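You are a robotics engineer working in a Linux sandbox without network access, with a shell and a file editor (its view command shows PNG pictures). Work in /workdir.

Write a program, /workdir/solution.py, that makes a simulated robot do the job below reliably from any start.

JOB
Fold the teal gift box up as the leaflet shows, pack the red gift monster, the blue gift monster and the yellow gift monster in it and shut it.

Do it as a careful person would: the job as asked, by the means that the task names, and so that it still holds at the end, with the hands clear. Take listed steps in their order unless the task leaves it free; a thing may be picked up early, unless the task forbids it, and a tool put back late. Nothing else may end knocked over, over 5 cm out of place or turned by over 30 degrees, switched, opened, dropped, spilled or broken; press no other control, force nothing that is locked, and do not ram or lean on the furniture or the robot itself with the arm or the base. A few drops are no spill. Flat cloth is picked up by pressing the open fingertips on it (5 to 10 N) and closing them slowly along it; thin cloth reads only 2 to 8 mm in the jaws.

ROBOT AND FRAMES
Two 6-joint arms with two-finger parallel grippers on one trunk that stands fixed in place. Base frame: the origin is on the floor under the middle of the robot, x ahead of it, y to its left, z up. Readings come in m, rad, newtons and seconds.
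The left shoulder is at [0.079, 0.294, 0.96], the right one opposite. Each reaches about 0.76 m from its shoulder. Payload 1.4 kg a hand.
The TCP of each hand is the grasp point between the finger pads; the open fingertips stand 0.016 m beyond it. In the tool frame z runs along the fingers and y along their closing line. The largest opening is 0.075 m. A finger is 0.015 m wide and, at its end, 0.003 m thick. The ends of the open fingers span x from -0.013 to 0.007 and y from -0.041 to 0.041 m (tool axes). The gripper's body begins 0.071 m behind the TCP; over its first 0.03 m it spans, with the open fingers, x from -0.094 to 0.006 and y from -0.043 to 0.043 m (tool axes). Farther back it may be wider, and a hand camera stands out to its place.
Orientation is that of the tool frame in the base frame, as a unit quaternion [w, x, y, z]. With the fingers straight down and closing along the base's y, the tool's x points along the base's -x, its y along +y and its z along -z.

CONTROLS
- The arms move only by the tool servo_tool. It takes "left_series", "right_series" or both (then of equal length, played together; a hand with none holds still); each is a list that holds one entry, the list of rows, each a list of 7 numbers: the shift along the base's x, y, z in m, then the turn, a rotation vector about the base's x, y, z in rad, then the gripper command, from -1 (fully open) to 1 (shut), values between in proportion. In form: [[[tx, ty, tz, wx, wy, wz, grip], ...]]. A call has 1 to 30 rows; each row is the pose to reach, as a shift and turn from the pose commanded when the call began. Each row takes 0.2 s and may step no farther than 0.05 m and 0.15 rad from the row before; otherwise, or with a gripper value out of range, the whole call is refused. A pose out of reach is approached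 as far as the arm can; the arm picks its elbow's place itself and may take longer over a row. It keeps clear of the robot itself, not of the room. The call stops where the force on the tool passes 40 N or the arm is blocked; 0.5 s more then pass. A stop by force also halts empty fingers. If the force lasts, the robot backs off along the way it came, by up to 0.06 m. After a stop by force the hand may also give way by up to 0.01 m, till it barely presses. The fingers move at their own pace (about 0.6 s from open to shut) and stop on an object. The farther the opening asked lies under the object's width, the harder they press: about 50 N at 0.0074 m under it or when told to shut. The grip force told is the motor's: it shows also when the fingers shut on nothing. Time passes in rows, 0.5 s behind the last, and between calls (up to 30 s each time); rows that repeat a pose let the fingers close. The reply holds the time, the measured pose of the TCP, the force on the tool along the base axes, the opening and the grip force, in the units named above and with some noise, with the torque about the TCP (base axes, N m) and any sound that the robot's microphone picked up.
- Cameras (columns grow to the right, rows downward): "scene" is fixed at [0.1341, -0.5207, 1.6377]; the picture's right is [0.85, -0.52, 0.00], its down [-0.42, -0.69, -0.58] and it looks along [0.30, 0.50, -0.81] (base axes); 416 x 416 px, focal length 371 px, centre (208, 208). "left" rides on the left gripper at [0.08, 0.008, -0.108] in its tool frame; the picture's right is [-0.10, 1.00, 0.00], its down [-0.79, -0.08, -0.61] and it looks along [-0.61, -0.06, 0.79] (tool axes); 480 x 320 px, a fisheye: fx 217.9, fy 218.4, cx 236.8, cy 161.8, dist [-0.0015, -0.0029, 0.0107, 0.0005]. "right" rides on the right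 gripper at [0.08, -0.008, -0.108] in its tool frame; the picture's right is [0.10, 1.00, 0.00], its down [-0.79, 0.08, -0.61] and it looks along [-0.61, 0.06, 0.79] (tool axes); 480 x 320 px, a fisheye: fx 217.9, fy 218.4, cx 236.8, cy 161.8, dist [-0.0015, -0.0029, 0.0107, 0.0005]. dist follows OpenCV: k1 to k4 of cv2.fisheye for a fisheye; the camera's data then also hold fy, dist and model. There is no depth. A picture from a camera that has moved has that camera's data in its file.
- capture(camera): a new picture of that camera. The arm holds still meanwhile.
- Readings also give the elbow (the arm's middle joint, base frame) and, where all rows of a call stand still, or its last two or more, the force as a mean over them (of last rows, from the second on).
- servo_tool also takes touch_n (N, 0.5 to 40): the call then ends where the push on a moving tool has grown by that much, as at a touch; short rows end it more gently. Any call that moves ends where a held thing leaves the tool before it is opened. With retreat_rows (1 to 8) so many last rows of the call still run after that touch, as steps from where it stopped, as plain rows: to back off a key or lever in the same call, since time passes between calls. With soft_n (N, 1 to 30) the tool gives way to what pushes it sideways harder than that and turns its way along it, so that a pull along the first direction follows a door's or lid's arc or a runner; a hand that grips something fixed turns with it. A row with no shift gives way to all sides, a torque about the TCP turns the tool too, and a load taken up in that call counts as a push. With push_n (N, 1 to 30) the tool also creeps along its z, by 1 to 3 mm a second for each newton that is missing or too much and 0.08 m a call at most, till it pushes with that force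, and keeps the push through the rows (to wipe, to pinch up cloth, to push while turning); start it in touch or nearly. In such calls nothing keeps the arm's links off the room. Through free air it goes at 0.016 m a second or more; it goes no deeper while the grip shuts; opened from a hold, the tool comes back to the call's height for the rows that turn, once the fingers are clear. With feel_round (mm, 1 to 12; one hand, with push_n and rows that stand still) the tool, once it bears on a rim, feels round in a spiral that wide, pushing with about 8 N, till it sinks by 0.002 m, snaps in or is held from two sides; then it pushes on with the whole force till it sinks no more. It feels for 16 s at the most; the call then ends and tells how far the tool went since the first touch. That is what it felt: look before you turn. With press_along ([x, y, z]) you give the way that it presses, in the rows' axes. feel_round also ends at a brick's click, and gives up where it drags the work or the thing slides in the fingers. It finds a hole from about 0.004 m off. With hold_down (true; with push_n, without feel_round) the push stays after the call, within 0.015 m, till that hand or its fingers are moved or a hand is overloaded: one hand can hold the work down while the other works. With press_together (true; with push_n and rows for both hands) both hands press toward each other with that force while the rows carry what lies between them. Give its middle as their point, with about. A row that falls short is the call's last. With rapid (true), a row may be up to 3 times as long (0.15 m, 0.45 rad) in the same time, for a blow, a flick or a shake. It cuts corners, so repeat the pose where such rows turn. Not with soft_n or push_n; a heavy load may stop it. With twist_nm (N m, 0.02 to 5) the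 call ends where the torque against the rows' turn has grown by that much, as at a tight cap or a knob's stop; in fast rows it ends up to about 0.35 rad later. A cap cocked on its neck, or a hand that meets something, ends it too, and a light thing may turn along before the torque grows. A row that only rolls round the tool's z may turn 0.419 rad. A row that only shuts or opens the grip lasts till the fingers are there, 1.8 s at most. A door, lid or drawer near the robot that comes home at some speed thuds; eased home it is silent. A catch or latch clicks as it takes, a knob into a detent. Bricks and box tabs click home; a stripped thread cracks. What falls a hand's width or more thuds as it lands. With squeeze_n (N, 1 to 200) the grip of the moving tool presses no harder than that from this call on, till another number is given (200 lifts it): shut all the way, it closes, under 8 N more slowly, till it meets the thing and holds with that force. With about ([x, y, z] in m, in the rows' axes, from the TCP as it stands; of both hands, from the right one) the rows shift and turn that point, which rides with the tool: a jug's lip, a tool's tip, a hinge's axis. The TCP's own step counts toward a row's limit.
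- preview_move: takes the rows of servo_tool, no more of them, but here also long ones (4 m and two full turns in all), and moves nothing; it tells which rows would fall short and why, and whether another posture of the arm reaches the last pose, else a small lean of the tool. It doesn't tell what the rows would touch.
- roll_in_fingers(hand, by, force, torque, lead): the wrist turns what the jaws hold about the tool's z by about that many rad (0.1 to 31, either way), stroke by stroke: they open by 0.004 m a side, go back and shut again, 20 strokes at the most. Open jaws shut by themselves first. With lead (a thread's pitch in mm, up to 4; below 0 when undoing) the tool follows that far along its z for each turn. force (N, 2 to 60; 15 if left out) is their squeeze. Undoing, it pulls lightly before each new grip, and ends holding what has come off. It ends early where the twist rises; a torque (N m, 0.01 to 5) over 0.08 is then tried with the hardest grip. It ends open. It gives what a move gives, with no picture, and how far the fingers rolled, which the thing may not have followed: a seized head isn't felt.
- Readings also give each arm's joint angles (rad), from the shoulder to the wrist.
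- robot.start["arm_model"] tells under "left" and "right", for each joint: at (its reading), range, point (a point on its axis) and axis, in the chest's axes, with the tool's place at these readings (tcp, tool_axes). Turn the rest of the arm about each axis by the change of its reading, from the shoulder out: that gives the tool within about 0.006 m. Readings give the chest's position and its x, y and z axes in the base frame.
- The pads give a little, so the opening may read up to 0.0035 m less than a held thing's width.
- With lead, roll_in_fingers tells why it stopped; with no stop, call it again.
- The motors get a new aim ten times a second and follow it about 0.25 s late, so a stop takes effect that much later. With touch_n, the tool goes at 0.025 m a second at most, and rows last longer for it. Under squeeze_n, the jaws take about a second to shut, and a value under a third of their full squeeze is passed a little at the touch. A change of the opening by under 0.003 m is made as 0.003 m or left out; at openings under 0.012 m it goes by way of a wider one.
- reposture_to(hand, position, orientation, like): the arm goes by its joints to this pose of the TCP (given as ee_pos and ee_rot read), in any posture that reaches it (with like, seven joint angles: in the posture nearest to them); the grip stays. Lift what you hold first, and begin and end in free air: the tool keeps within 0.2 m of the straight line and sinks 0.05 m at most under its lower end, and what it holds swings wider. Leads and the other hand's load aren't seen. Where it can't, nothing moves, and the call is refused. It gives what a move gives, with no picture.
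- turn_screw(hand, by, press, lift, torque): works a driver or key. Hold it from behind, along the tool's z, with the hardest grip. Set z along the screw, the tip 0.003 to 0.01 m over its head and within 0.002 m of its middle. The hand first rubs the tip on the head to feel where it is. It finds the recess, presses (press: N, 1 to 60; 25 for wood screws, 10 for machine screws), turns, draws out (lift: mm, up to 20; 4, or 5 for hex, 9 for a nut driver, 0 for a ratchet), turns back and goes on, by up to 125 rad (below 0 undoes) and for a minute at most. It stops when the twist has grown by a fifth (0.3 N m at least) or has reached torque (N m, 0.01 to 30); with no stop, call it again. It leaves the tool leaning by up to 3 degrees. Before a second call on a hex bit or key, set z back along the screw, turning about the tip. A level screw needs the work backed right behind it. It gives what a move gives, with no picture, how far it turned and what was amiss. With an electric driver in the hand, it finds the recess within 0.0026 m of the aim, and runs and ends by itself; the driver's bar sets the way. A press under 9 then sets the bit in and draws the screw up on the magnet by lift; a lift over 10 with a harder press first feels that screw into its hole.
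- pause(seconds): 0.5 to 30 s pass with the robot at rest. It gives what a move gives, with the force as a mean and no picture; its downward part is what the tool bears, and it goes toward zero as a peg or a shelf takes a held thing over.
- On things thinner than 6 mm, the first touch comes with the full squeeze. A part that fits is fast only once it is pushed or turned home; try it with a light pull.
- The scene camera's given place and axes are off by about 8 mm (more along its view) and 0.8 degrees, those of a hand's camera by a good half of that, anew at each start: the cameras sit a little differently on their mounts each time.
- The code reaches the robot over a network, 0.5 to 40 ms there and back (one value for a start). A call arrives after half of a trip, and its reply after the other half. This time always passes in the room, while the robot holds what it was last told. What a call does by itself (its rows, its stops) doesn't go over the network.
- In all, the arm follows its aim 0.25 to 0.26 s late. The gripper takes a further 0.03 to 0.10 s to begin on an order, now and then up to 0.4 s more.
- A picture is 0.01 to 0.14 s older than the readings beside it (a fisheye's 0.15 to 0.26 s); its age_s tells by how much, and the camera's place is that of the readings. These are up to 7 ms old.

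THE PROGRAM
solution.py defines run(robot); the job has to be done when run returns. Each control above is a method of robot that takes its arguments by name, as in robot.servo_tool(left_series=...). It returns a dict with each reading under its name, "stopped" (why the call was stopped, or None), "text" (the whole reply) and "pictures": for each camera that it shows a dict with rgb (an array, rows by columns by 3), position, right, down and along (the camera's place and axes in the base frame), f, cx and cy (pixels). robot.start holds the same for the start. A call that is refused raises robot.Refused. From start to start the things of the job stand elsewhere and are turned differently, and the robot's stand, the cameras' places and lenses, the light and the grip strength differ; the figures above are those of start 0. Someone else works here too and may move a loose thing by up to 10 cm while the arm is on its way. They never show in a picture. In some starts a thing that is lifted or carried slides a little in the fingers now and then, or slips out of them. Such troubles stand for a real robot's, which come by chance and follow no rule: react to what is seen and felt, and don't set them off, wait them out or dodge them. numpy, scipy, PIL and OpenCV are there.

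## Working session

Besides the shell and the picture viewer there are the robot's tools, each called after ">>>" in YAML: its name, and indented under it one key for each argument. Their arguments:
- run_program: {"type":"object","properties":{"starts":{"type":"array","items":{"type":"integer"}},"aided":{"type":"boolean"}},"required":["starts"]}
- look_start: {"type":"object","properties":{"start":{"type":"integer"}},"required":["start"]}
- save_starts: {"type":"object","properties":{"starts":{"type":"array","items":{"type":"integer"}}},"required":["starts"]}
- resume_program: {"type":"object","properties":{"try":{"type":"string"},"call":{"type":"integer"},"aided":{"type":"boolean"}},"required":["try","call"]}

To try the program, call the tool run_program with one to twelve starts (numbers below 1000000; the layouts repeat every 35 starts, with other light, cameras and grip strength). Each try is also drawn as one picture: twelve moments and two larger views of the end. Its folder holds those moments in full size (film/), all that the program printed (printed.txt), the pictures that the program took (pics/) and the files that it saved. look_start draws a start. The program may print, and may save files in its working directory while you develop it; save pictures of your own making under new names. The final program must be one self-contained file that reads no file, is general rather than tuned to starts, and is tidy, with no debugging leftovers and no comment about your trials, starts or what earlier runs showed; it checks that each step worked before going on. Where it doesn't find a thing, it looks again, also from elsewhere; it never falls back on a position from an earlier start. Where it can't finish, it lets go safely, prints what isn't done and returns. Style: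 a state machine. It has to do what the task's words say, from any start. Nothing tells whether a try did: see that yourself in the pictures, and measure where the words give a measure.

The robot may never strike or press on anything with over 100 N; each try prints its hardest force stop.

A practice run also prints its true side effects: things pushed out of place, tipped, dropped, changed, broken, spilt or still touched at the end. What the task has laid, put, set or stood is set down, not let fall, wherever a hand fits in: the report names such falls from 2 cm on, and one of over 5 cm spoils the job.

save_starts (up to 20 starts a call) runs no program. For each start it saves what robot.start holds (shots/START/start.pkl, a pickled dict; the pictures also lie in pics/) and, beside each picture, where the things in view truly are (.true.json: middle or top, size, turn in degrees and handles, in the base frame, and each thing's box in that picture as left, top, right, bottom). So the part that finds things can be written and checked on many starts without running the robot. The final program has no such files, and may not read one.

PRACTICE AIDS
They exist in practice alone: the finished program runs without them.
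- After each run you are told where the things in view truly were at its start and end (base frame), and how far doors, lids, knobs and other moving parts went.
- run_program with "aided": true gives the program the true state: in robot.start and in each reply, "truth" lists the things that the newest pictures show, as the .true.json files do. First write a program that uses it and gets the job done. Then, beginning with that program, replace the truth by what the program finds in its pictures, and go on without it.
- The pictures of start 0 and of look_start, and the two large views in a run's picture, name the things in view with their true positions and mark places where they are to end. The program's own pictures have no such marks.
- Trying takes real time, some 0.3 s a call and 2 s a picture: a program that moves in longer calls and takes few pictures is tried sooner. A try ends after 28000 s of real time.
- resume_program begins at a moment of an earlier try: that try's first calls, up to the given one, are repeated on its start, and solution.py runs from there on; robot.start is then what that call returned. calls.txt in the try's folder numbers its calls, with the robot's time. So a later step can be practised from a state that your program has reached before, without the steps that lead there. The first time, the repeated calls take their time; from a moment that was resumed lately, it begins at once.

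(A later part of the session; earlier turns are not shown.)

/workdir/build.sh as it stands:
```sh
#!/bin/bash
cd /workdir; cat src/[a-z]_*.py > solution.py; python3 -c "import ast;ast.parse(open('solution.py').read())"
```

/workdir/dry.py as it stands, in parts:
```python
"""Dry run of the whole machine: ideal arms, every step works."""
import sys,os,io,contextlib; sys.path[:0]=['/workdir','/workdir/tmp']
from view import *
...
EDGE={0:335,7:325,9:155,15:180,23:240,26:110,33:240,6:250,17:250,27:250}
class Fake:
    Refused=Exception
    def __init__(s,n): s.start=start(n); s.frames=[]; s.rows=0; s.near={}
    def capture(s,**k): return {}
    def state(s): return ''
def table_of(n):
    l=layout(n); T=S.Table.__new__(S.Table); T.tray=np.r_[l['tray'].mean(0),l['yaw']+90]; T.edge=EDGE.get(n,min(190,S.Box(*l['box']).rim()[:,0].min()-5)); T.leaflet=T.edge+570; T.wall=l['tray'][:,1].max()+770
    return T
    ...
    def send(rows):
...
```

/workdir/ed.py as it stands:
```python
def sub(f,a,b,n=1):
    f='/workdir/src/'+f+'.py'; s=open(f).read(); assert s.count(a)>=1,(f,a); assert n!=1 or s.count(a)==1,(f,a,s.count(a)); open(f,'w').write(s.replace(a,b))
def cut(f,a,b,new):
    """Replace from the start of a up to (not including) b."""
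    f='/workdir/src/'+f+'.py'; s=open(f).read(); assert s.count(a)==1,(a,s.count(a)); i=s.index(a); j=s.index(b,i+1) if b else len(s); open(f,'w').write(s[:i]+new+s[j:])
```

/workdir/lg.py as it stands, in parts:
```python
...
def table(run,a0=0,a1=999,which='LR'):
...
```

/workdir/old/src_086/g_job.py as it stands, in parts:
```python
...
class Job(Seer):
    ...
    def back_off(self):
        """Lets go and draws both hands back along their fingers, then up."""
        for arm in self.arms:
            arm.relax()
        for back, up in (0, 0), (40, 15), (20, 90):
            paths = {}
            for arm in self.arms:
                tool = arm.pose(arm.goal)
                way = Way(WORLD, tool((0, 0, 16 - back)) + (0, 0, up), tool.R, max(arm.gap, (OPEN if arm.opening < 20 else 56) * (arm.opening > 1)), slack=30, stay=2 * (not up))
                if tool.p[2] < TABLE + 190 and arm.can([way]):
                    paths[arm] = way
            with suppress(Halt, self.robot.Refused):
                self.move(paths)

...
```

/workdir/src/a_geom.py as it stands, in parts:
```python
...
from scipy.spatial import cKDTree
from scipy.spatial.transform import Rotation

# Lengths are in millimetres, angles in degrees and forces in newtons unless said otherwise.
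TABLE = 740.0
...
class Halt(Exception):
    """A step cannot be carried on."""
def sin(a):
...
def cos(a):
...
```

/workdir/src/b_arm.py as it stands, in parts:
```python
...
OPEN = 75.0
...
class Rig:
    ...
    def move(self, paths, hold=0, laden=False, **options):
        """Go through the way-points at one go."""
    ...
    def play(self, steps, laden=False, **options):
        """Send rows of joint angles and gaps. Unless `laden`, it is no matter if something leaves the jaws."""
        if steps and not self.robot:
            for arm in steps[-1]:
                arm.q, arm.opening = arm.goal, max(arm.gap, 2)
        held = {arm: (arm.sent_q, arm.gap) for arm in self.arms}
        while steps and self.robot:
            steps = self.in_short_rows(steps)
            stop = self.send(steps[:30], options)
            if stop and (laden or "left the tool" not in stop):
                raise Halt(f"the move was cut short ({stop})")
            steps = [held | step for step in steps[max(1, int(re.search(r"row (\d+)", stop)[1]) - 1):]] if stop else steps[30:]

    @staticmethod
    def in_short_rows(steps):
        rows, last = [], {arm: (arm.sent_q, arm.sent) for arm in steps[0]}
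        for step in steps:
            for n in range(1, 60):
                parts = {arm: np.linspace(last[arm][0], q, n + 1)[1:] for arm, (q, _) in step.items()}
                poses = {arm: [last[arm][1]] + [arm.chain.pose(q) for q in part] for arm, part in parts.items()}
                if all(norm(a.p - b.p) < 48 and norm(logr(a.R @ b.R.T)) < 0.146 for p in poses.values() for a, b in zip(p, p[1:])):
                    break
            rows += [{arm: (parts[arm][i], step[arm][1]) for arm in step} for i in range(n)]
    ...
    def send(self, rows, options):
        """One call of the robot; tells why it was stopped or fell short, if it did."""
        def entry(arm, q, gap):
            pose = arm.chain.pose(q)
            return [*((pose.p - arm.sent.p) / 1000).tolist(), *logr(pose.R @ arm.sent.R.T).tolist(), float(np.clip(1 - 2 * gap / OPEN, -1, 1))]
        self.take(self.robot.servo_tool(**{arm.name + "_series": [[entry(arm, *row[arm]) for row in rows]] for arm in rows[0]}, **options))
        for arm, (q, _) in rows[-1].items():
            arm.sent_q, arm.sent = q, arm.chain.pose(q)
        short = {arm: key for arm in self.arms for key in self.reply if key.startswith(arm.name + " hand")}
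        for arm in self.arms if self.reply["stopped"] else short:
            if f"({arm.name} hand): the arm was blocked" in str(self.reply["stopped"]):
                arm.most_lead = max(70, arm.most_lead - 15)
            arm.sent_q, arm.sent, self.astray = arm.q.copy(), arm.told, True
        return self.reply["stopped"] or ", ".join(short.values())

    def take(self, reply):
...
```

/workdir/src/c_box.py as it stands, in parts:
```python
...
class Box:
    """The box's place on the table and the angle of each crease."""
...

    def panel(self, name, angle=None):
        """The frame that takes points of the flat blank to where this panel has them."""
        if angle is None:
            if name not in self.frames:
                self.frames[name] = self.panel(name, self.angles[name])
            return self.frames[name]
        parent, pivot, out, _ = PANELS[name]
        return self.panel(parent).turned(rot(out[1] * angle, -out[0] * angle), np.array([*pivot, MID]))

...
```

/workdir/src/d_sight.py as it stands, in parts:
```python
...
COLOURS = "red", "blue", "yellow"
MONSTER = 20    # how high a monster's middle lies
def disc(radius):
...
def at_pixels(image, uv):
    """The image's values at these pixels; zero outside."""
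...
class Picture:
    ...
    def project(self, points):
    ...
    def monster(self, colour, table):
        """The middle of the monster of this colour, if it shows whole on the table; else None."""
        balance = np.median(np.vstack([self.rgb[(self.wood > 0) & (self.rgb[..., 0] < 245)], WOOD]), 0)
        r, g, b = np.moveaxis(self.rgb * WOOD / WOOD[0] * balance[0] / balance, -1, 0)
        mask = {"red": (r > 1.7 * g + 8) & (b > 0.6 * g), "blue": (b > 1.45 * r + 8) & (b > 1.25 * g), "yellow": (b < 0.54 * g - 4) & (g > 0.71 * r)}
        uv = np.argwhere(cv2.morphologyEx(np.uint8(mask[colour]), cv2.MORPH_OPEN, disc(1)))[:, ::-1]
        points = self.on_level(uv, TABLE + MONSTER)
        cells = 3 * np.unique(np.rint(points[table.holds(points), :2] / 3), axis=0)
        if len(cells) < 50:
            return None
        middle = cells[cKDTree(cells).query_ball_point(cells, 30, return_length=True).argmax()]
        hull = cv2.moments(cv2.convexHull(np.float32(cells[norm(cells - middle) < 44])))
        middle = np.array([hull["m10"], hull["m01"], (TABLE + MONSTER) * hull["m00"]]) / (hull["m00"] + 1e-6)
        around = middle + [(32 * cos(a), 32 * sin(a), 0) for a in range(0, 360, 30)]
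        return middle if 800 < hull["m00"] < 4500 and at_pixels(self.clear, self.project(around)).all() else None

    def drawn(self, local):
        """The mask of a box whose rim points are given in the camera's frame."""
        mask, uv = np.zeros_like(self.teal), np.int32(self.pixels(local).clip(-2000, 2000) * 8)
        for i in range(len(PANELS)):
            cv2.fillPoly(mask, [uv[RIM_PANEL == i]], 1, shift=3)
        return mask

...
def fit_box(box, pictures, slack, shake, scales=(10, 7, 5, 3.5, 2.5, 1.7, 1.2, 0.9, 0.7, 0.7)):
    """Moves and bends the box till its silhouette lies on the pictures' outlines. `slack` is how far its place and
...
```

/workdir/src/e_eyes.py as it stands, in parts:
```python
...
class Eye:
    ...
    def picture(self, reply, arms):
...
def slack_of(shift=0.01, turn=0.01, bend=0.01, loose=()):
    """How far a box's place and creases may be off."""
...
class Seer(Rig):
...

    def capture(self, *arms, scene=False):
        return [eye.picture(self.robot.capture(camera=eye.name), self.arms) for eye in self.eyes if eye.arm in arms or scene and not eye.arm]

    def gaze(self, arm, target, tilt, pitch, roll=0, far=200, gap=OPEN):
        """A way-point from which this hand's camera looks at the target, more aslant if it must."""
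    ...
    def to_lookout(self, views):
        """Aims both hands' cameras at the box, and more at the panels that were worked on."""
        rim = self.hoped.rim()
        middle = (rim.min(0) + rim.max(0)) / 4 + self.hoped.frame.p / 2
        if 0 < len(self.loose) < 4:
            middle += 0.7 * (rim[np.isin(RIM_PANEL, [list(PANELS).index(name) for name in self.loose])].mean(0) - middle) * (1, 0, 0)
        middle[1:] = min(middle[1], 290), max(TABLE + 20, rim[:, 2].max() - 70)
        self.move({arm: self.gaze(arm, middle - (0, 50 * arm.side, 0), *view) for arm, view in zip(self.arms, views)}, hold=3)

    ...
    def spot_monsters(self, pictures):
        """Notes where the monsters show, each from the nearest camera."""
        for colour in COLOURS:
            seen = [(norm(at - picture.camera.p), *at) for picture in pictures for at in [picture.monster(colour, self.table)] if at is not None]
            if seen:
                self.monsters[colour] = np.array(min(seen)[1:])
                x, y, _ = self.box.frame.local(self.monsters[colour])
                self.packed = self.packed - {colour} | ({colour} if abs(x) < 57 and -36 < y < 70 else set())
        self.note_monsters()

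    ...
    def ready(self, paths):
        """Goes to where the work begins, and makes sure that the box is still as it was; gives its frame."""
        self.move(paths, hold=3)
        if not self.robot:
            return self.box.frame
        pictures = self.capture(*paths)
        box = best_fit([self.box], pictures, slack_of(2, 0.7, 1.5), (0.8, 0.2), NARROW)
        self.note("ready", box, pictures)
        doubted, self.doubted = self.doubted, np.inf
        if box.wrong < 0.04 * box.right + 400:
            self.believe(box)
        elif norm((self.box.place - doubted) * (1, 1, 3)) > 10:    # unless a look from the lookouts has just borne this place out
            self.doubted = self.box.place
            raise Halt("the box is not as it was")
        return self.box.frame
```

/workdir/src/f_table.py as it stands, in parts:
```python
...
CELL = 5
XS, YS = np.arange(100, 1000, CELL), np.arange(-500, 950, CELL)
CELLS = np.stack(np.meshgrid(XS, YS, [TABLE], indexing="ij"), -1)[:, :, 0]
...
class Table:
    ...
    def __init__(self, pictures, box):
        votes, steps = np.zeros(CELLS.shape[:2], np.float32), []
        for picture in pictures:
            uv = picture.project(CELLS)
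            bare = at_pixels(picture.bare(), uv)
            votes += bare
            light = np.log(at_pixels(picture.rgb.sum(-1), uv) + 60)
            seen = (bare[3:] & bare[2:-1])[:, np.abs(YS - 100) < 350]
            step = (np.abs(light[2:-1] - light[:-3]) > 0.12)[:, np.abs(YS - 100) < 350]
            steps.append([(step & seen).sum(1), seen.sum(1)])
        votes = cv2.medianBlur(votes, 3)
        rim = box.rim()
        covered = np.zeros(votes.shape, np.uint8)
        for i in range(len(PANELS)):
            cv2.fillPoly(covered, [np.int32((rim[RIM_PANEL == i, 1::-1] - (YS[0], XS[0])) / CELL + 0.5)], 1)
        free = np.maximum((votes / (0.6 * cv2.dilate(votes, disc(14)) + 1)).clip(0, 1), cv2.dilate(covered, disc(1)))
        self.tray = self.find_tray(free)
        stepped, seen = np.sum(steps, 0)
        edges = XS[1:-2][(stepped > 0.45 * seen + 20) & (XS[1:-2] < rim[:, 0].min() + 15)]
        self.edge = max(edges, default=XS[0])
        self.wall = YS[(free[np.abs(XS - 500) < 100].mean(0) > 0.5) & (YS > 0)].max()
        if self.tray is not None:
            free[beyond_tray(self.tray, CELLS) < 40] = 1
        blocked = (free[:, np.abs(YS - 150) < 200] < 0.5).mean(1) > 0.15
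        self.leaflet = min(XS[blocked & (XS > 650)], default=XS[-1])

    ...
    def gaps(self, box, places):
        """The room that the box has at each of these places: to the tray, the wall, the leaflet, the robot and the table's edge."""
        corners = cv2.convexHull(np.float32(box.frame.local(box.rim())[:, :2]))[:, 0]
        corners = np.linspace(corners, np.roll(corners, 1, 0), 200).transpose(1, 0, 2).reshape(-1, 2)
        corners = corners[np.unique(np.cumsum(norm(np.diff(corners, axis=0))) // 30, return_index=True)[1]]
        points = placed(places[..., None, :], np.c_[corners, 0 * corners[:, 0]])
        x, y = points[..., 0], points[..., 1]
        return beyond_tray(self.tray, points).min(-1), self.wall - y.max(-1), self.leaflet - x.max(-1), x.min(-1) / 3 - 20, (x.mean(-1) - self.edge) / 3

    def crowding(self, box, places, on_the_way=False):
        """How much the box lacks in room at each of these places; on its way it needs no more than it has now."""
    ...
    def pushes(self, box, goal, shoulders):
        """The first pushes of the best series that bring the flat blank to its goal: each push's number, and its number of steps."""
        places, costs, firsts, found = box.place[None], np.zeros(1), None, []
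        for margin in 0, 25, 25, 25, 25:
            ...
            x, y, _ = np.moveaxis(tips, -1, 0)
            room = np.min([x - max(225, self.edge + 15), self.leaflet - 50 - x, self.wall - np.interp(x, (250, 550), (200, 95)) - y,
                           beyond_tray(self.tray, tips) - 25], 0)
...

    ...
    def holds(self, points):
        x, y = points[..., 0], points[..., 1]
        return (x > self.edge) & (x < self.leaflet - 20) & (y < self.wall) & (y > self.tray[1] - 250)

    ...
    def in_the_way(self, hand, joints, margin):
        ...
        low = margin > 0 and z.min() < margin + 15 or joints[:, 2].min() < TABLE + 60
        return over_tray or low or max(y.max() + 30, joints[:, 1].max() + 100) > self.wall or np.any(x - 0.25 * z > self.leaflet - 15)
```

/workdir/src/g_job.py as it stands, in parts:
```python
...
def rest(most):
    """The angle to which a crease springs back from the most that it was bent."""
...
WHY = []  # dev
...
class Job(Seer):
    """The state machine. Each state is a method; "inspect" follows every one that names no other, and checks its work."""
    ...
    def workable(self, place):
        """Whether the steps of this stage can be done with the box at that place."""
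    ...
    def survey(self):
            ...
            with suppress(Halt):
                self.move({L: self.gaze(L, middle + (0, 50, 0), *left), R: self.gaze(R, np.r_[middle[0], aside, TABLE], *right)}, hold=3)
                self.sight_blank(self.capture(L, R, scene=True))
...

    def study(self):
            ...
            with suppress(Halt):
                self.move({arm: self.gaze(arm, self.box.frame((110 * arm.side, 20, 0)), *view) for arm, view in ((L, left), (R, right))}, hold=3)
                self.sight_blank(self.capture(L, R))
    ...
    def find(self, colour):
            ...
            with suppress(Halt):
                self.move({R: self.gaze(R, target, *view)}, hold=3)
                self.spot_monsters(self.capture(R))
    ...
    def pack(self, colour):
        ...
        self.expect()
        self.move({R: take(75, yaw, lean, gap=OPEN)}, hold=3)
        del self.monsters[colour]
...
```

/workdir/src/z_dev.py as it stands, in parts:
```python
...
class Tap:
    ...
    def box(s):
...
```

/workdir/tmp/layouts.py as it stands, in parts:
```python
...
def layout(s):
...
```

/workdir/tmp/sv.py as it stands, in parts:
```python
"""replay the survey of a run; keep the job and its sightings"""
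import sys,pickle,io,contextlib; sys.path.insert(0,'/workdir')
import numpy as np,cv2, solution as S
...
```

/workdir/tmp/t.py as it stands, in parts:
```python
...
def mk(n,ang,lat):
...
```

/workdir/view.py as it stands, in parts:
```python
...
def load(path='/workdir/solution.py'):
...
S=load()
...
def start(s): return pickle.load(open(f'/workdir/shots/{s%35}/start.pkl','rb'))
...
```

```bash
cd /workdir; cat > tmp/e1.py <<'EOF'
import sys; sys.path.insert(0,'/workdir')
from ed import *
# small shortfalls
cut('b_arm','''            stop = self.send(steps[:30], options)''','''    @staticmethod
    def in_short_rows''','''            stop = self.send(steps[:30], options)
            if not stop:
                steps = steps[30:]
                continue
            slight = re.search(r"short by 0\\.0[01]\\d* m and 0\\.0\\d* rad", stop)
            if not slight and (laden or "left the tool" not in stop):
                raise Halt(f"the move was cut short ({stop})")
            row = int(re.search(r"row (\\d+)", stop)[1])
            steps = [held | step for step in (steps[row:] or steps[row - 2:row - 1] if slight else steps[max(1, row - 1):])]

''')
sub('b_arm','''Unless `laden`, it is no matter if something leaves the jaws."""''','''It is no matter if a row falls slightly short, nor, unless `laden`,
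        if something leaves the jaws."""''')
sub('b_arm','short = {arm: key for arm in self.arms for key in self.reply if key.startswith(arm.name + " hand")}',
 'short = {arm: f"{key}: {how}" for arm in self.arms for key, how in self.reply.items() if key.startswith(arm.name + " hand")}')
# pause before pictures
sub('e_eyes','''    def capture(self, *arms, scene=False):
''','''    def capture(self, *arms, scene=False):
        """Pictures from these hands; as they lag behind the readings, the arms first come to rest."""
        self.take(self.robot.pause(seconds=1))
''')
sub('e_eyes','for arm, view in zip(self.arms, views)}, hold=3)','for arm, view in zip(self.arms, views)})')
sub('e_eyes','self.move(paths, hold=3)','self.move(paths)')
sub('g_job','*right)}, hold=3)','*right)})')
sub('g_job','for arm, view in ((L, left), (R, right))}, hold=3)','for arm, view in ((L, left), (R, right))})')
sub('g_job','self.move({R: self.gaze(R, target, *view)}, hold=3)','self.move({R: self.gaze(R, target, *view)})')
sub('g_job','self.move({R: take(75, yaw, lean, gap=OPEN)}, hold=3)','self.move({R: take(75, yaw, lean, gap=OPEN)})')
# monsters
cut('d_sight','''        mask = {"red":''','''    def drawn(''','''        tinted = {"red": (r > 1.7 * g + 8) & (b > 0.6 * g), "blue": (b > 1.45 * r + 8) & (b > 1.25 * g), "yellow": (b < 0.54 * g - 4) & (g > 0.5 * r)}
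        pure = g - b > 0.44 * r if colour == "yellow" else tinted[colour]    # orange is not yellow
        uv = self.project(CELLS + (0, 0, MONSTER))
        cells = np.uint8(at_pixels(cv2.morphologyEx(np.uint8(tinted[colour]), cv2.MORPH_OPEN, disc(1)), uv) * table.holds(CELLS))
        blobs, found = cells * cv2.connectedComponents(cv2.morphologyEx(cells, cv2.MORPH_CLOSE, disc(2)))[1], []
        for blob in np.unique(blobs)[1:]:
            hull = cv2.moments(cv2.convexHull(np.float32(CELLS[blobs == blob, :2])))
            middle = np.array([hull["m10"], hull["m01"], (TABLE + MONSTER) * hull["m00"]]) / (hull["m00"] + 1e-6)
            around = middle + [(32 * cos(a), 32 * sin(a), 0) for a in range(0, 360, 30)]
            if 700 < hull["m00"] < 3600 and at_pixels(pure, uv[blobs == blob]).mean() > 0.5 and at_pixels(self.clear, self.project(around)).all():
                found.append((hull["m00"], *middle))
        return np.array(max(found)[1:]) if found else None

''')
sub('e_eyes','''        for colour in COLOURS:
            seen = [''','''        for colour in () if self.box.covered() else COLOURS:
            seen = [''')
sub('c_box','''    def panel(self, name, angle=None):''','''    def covered(self):
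        """Whether the lid leans over the box."""
        return self.angles["back wall"] + self.angles["lid"] > 110

    def panel(self, name, angle=None):''')
# leaflet
cut('f_table','''        blocked = (free[:, np.abs(YS - 150) < 200] < 0.5)''','''    @staticmethod
    def find_tray''','''        ahead = np.abs(YS - 200) < 200
        blocked = (cv2.dilate(free, disc(1))[:, ahead] < 0.5) & (XS[:, None] > 620) | (XS[:, None] == XS[-1])
        foot = XS[blocked.argmax(0)] - CELL
        near = foot < np.percentile(foot, 20) + 60
        self.foot = np.polyval(theilslopes(foot[near], YS[ahead][near], method="joint")[:2], (0, 400))

    def leaflet(self, y):
        return np.interp(y, (0, 400), self.foot)

''')
sub('f_table','self.leaflet - x.max(-1),','(self.leaflet(y) - x).min(-1) + 10,')
sub('f_table','self.leaflet - 50 - x','self.leaflet(y) - 50 - x')
sub('f_table','self.leaflet - 20)','self.leaflet(y) - 20)')
sub('f_table','self.leaflet - 15)','self.leaflet(y) - 15)')
sub('a_geom','from scipy.spatial.transform import Rotation\n','from scipy.spatial.transform import Rotation\nfrom scipy.stats import theilslopes\n')
EOF
python3 tmp/e1.py && sh build.sh && sed -i 's/T.leaflet=T.edge+570;/T.foot=FOOT.get(n,np.array([T.edge+560]*2));/; s/^class Fake:/FOOT=pickle.load(open("\/workdir\/tmp\/foot.pkl","rb")) if os.path.exists("\/workdir\/tmp\/foot.pkl") else {}\nclass Fake:/; s/^import sys,os,io,contextlib;/import sys,os,io,contextlib,pickle;/' dry.py
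sed -i 's/for o in 0,len(S.XS): cv2.line.*/for o in 0,len(S.XS): cv2.line(im,*[(len(S.YS)-1-int((y+500)\/5),o+len(S.XS)-1-int((T.leaflet(y)-100)\/5)) for y in (0,400)],(0,0,255))/' tmp/sv.py; python3 tmp/sv.py 090_start60 090_start63 090_start65 090_start56
cat > tmp/ft.py <<'EOF'
import sys,pickle; sys.path.insert(0,'/workdir')
import numpy as np,cv2, solution as S
from dry import layout
F={}
for n in range(35):
    st=pickle.load(open(f'/workdir/shots/{n}/start.pkl','rb')); j=S.Job(type('R',(),dict(start=st))())
    p=j.eyes[2].picture(st,j.arms); box=S.Box(*layout(n)['box'])
    p.camera=S.fit_box(box,[p],S.slack_of(),(8,3),S.WIDE)[1][0]
    bare=S.at_pixels(p.bare(),p.project(S.CELLS)); free=cv2.medianBlur(np.float32(bare),5)
    # the leaflet: columns whose blocked run is long
    rim=box.rim(); cov=np.zeros(free.shape,np.uint8)
    for i in range(len(S.PANELS)): cv2.fillPoly(cov,[np.int32((rim[S.RIM_PANEL==i,1::-1]-(S.YS[0],S.XS[0]))/5+.5)],1)
    free=np.maximum(free,cv2.dilate(cov,S.disc(2))); free=np.maximum(free,1-np.float32(S.at_pixels(p.clear,p.project(S.CELLS))))
    ahead=np.abs(S.YS-170)<150; blocked=(cv2.dilate(free,S.disc(1))[:,ahead]<.5)&(S.XS[:,None]>620)|(S.XS[:,None]==S.XS[-1]); foot=S.XS[blocked.argmax(0)]-5
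    near=np.abs(foot-np.median(foot))<45; F[n]=np.polyval(S.theilslopes(foot[near],S.YS[ahead][near],method='joint')[:2],(0,400))
print({n:f.round().astype(int).tolist() for n,f in F.items()}); pickle.dump(F,open('/workdir/tmp/foot.pkl','wb'))
EOF
python3 tmp/ft.py
```

```text
090_start60 {'tray': array([ 400., -185.,  -72.]), 'edge': np.int64(160), 'wall': np.int64(715), 'foot': array([714.202, 697.181])} 12
090_start63 {'tray': array([ 450., -110.,   69.]), 'edge': np.int64(145), 'wall': np.int64(820), 'foot': array([679.848, 740.455])} 12
090_start65 {'tray': array([ 495., -235.,    0.]), 'edge': np.int64(145), 'wall': np.int64(705), 'foot': array([743.654, 789.808])} 15
090_start56 {'tray': array([ 410., -110.,  -21.]), 'edge': np.int64(175), 'wall': np.int64(810), 'foot': array([742.609, 725.217])} 12
{0: [893, 919], 1: [756, 709], 2: [712, 742], 3: [807, 780], 4: [745, 752], 5: [795, 795], 6: [779, 806], 7: [923, 874], 8: [798, 774], 9: [724, 704], 10: [771, 760], 11: [736, 749], 12: [778, 798], 13: [870, 870], 14: [805, 820], 15: [737, 758], 16: [783, 710], 17: [848, 819], 18: [755, 755], 19: [728, 745], 20: [825, 825], 21: [754, 730], 22: [750, 750], 23: [787, 817], 24: [732, 766], 25: [719, 698], 26: [676, 695], 27: [820, 820], 28: [672, 732], 29: [800, 800], 30: [742, 768], 31: [832, 863], 32: [759, 723], 33: [828, 805], 34: [741, 696]}
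```

```bash
cd /workdir; cat > tmp/e1.py <<'EOF'
import sys; sys.path.insert(0,'/workdir')
from ed import *
sub('b_arm','''            slight = re.search(r"short by 0\\.0[01]\\d* m and 0\\.0\\d* rad", stop)
''','''            short = re.search(r"short by (\\S+) m and (\\S+) rad", stop)
            slight = short and float(short[1]) < 0.016 and float(short[2]) < 0.1
''')
EOF
python3 tmp/e1.py; sh build.sh; cd tmp; (timeout 560 python3 t.py 25 26 9 2 1 24 18 0 > t_a.txt 2>&1 &  timeout 560 python3 t.py 28 34 19 16 32 11 21 7 > t_b.txt 2>&1; wait); sort -n t_a.txt t_b.txt | cut -c1-200
```

```text
0 335 [443, 190, -93] 41s [473, 130, -84] 12s [385, 125, -80] 1s [370, 175, -90] 8s [460, 100, -10] 15s
1 166 [413, 130, -83] 4s [413, 130, -84] 1s [340, 125, -90] 1s [340, 130, -90] 1s [400, 55, -10] 5s
2 155 [398, 130, -83] 4s [398, 130, -84] 1s [340, 125, -90] 1s [340, 130, -90] 1s [400, 55, -10] 7s
7 325 [428, 130, -73] 15s [458, 100, -84] 10s [370, 125, -90] 3s [400, 100, -80] 17s [430, 70, 0] 7s
9 155 [398, 160, -83] 5s [398, 130, -84] 1s [340, 125, -90] 1s [340, 130, -90] 1s [400, 55, -10] 7s
11 190 [413, 130, -83] 4s [413, 130, -84] 1s [340, 125, -90] 1s [340, 130, -90] 1s [400, 55, -10] 7s
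16 184 [428, 130, -83] 4s [428, 130, -84] 1s [340, 125, -90] 1s [340, 130, -90] 1s [400, 55, -10] 7s
18 190 [368, 235, -83] 37s [383, 175, -74] 9s [325, 155, -70] 2s [280, 190, -80] 14s [400, 130, -10] 4s
19 190 [398, 145, -63] 46s [413, 130, -74] 1s [340, 125, -80] 1s [310, 175, -90] 6s [415, 85, 0] 3s
21 189 [413, 145, -93] 5s [428, 130, -84] 1s [340, 125, -90] 1s [340, 130, -80] 3s [415, 85, 0] 7s
24 134 [413, 130, -83] 4s [413, 130, -84] 1s [340, 125, -90] 1s [340, 130, -90] 1s [400, 55, -10] 7s
25 179 [398, 130, -83] 38s [383, 130, -84] 2s [340, 125, -90] 1s [340, 130, -90] 1s [415, 70, 0] 5s
26 110 [368, 145, -93] 6s [383, 175, -94] 27s [340, 125, -90] 1s [340, 130, -90] 1s [400, 55, -10] 7s
28 163 [368, 250, -83] 16s [383, 175, -74] 10s [340, 155, -80] 1s [295, 115, -60] 11s [430, 130, 0] 31s
32 190 [413, 220, -83] 10s [413, 160, -94] 3s [355, 170, -100] 1s [340, 175, -90] 1s [445, 55, 0] 3s
34 176 [413, 100, -83] 5s [413, 100, -84] 1s [340, 125, -90] 1s [340, 130, -90] 1s [400, 55, -10] 7s
```

```bash
cd /workdir; cat > tmp/wm.py <<'EOF'
"""map of workable places for the first stage"""
import sys; sys.path.insert(0,'/workdir/tmp')
from t import *
n,yaw=int(sys.argv[1]),float(sys.argv[2]); j=mk(n,{},False); print(vars(j.table))
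xs=range(340,420,10); print('   ',*[f'{x:>12}' for x in xs])
for y in range(190,291,20):
    row=[]
    for x in xs:
        S.WHY.clear(); p=np.array([x,y,yaw]); ok=j.workable(p); c=j.table.crowding(j.box,p)
        if ok: row.append(f'ok {c:.0f}')
        else:
            s,w=S.WHY[-1] if S.WHY else (('?',),'?'); row.append(''.join(k[0] for a in s for k in a.split('_'))+':'+w.split()[1][0]+('T' if 'trunk' in w else 'R' if 'reach' in w else 'N' if 'near' in w else 'G')+f' {c:.0f}')
    print(y,*[f'{r:>12}' for r in row],flush=True)
EOF
cd tmp; (python3 wm.py 28 -83 > t_a.txt 2>&1 & python3 wm.py 28 -72 > t_b.txt 2>&1; wait); cat t_a.txt t_b.txt
```

```text
{'tray': array([ 443.3333, -106.    ,  251.    ]), 'edge': np.float64(163.24884776431747), 'foot': array([671.5, 731.5]), 'wall': np.float64(800.0960704450582)}
             340          350          360          370          380          390          400          410
190      rs:lT 0      rs:lT 0    felf:lT 0         ok 0        ok 36       ok 256       ok 676      ok 1297
210      rs:lT 0      rs:lT 0    felf:lT 0         ok 0         ok 9       ok 169       ok 529      ok 1089
230      rs:lT 0      rs:lT 0         ok 0         ok 0         ok 0       ok 100       ok 400       ok 900
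250      rs:lT 0      rs:lT 0         ok 0         ok 0         ok 0        ok 49       ok 289       ok 729
270      rs:lT 0      rs:lT 0         ok 0    terf:hG 0    terf:hG 0   terf:hG 16  terf:hG 196  terf:hG 576
290      rs:lT 0      rs:lT 0    terf:hG 0    terf:hG 0    terf:hG 0    terf:hG 1  terf:hG 121  terf:hG 441
{'tray': array([ 443.3333, -106.    ,  251.    ]), 'edge': np.float64(163.24884776431747), 'foot': array([671.5, 731.5]), 'wall': np.float64(800.0960704450582)}
             340          350          360          370          380          390          400          410
190      rs:lT 0      rs:lT 0      rs:lT 0      rs:lT 0    felf:lT 0   felf:lT 48       ok 288       ok 733
210      rs:lT 0      rs:lT 0      rs:lT 0      rs:lT 0    felf:lT 0        ok 15  felf:lT 194       ok 573
230      rs:lT 0      rs:lT 0      rs:lT 0      rs:lT 0    felf:lT 0         ok 1       ok 120       ok 438
250      rs:lT 0      rs:lT 0      rs:lT 0      rs:lT 0    felf:lT 0         ok 0        ok 63  ferb:rR 322
270      rs:lT 0      rs:lT 0      rs:lT 0      rs:lT 0         ok 0    terf:hG 0   terf:hG 24    rs:rR 223
290      rs:lT 0      rs:lT 0      rs:lT 0      rs:lT 0    terf:hG 0    terf:hG 0      rs:rR 4    rs:rR 142
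```

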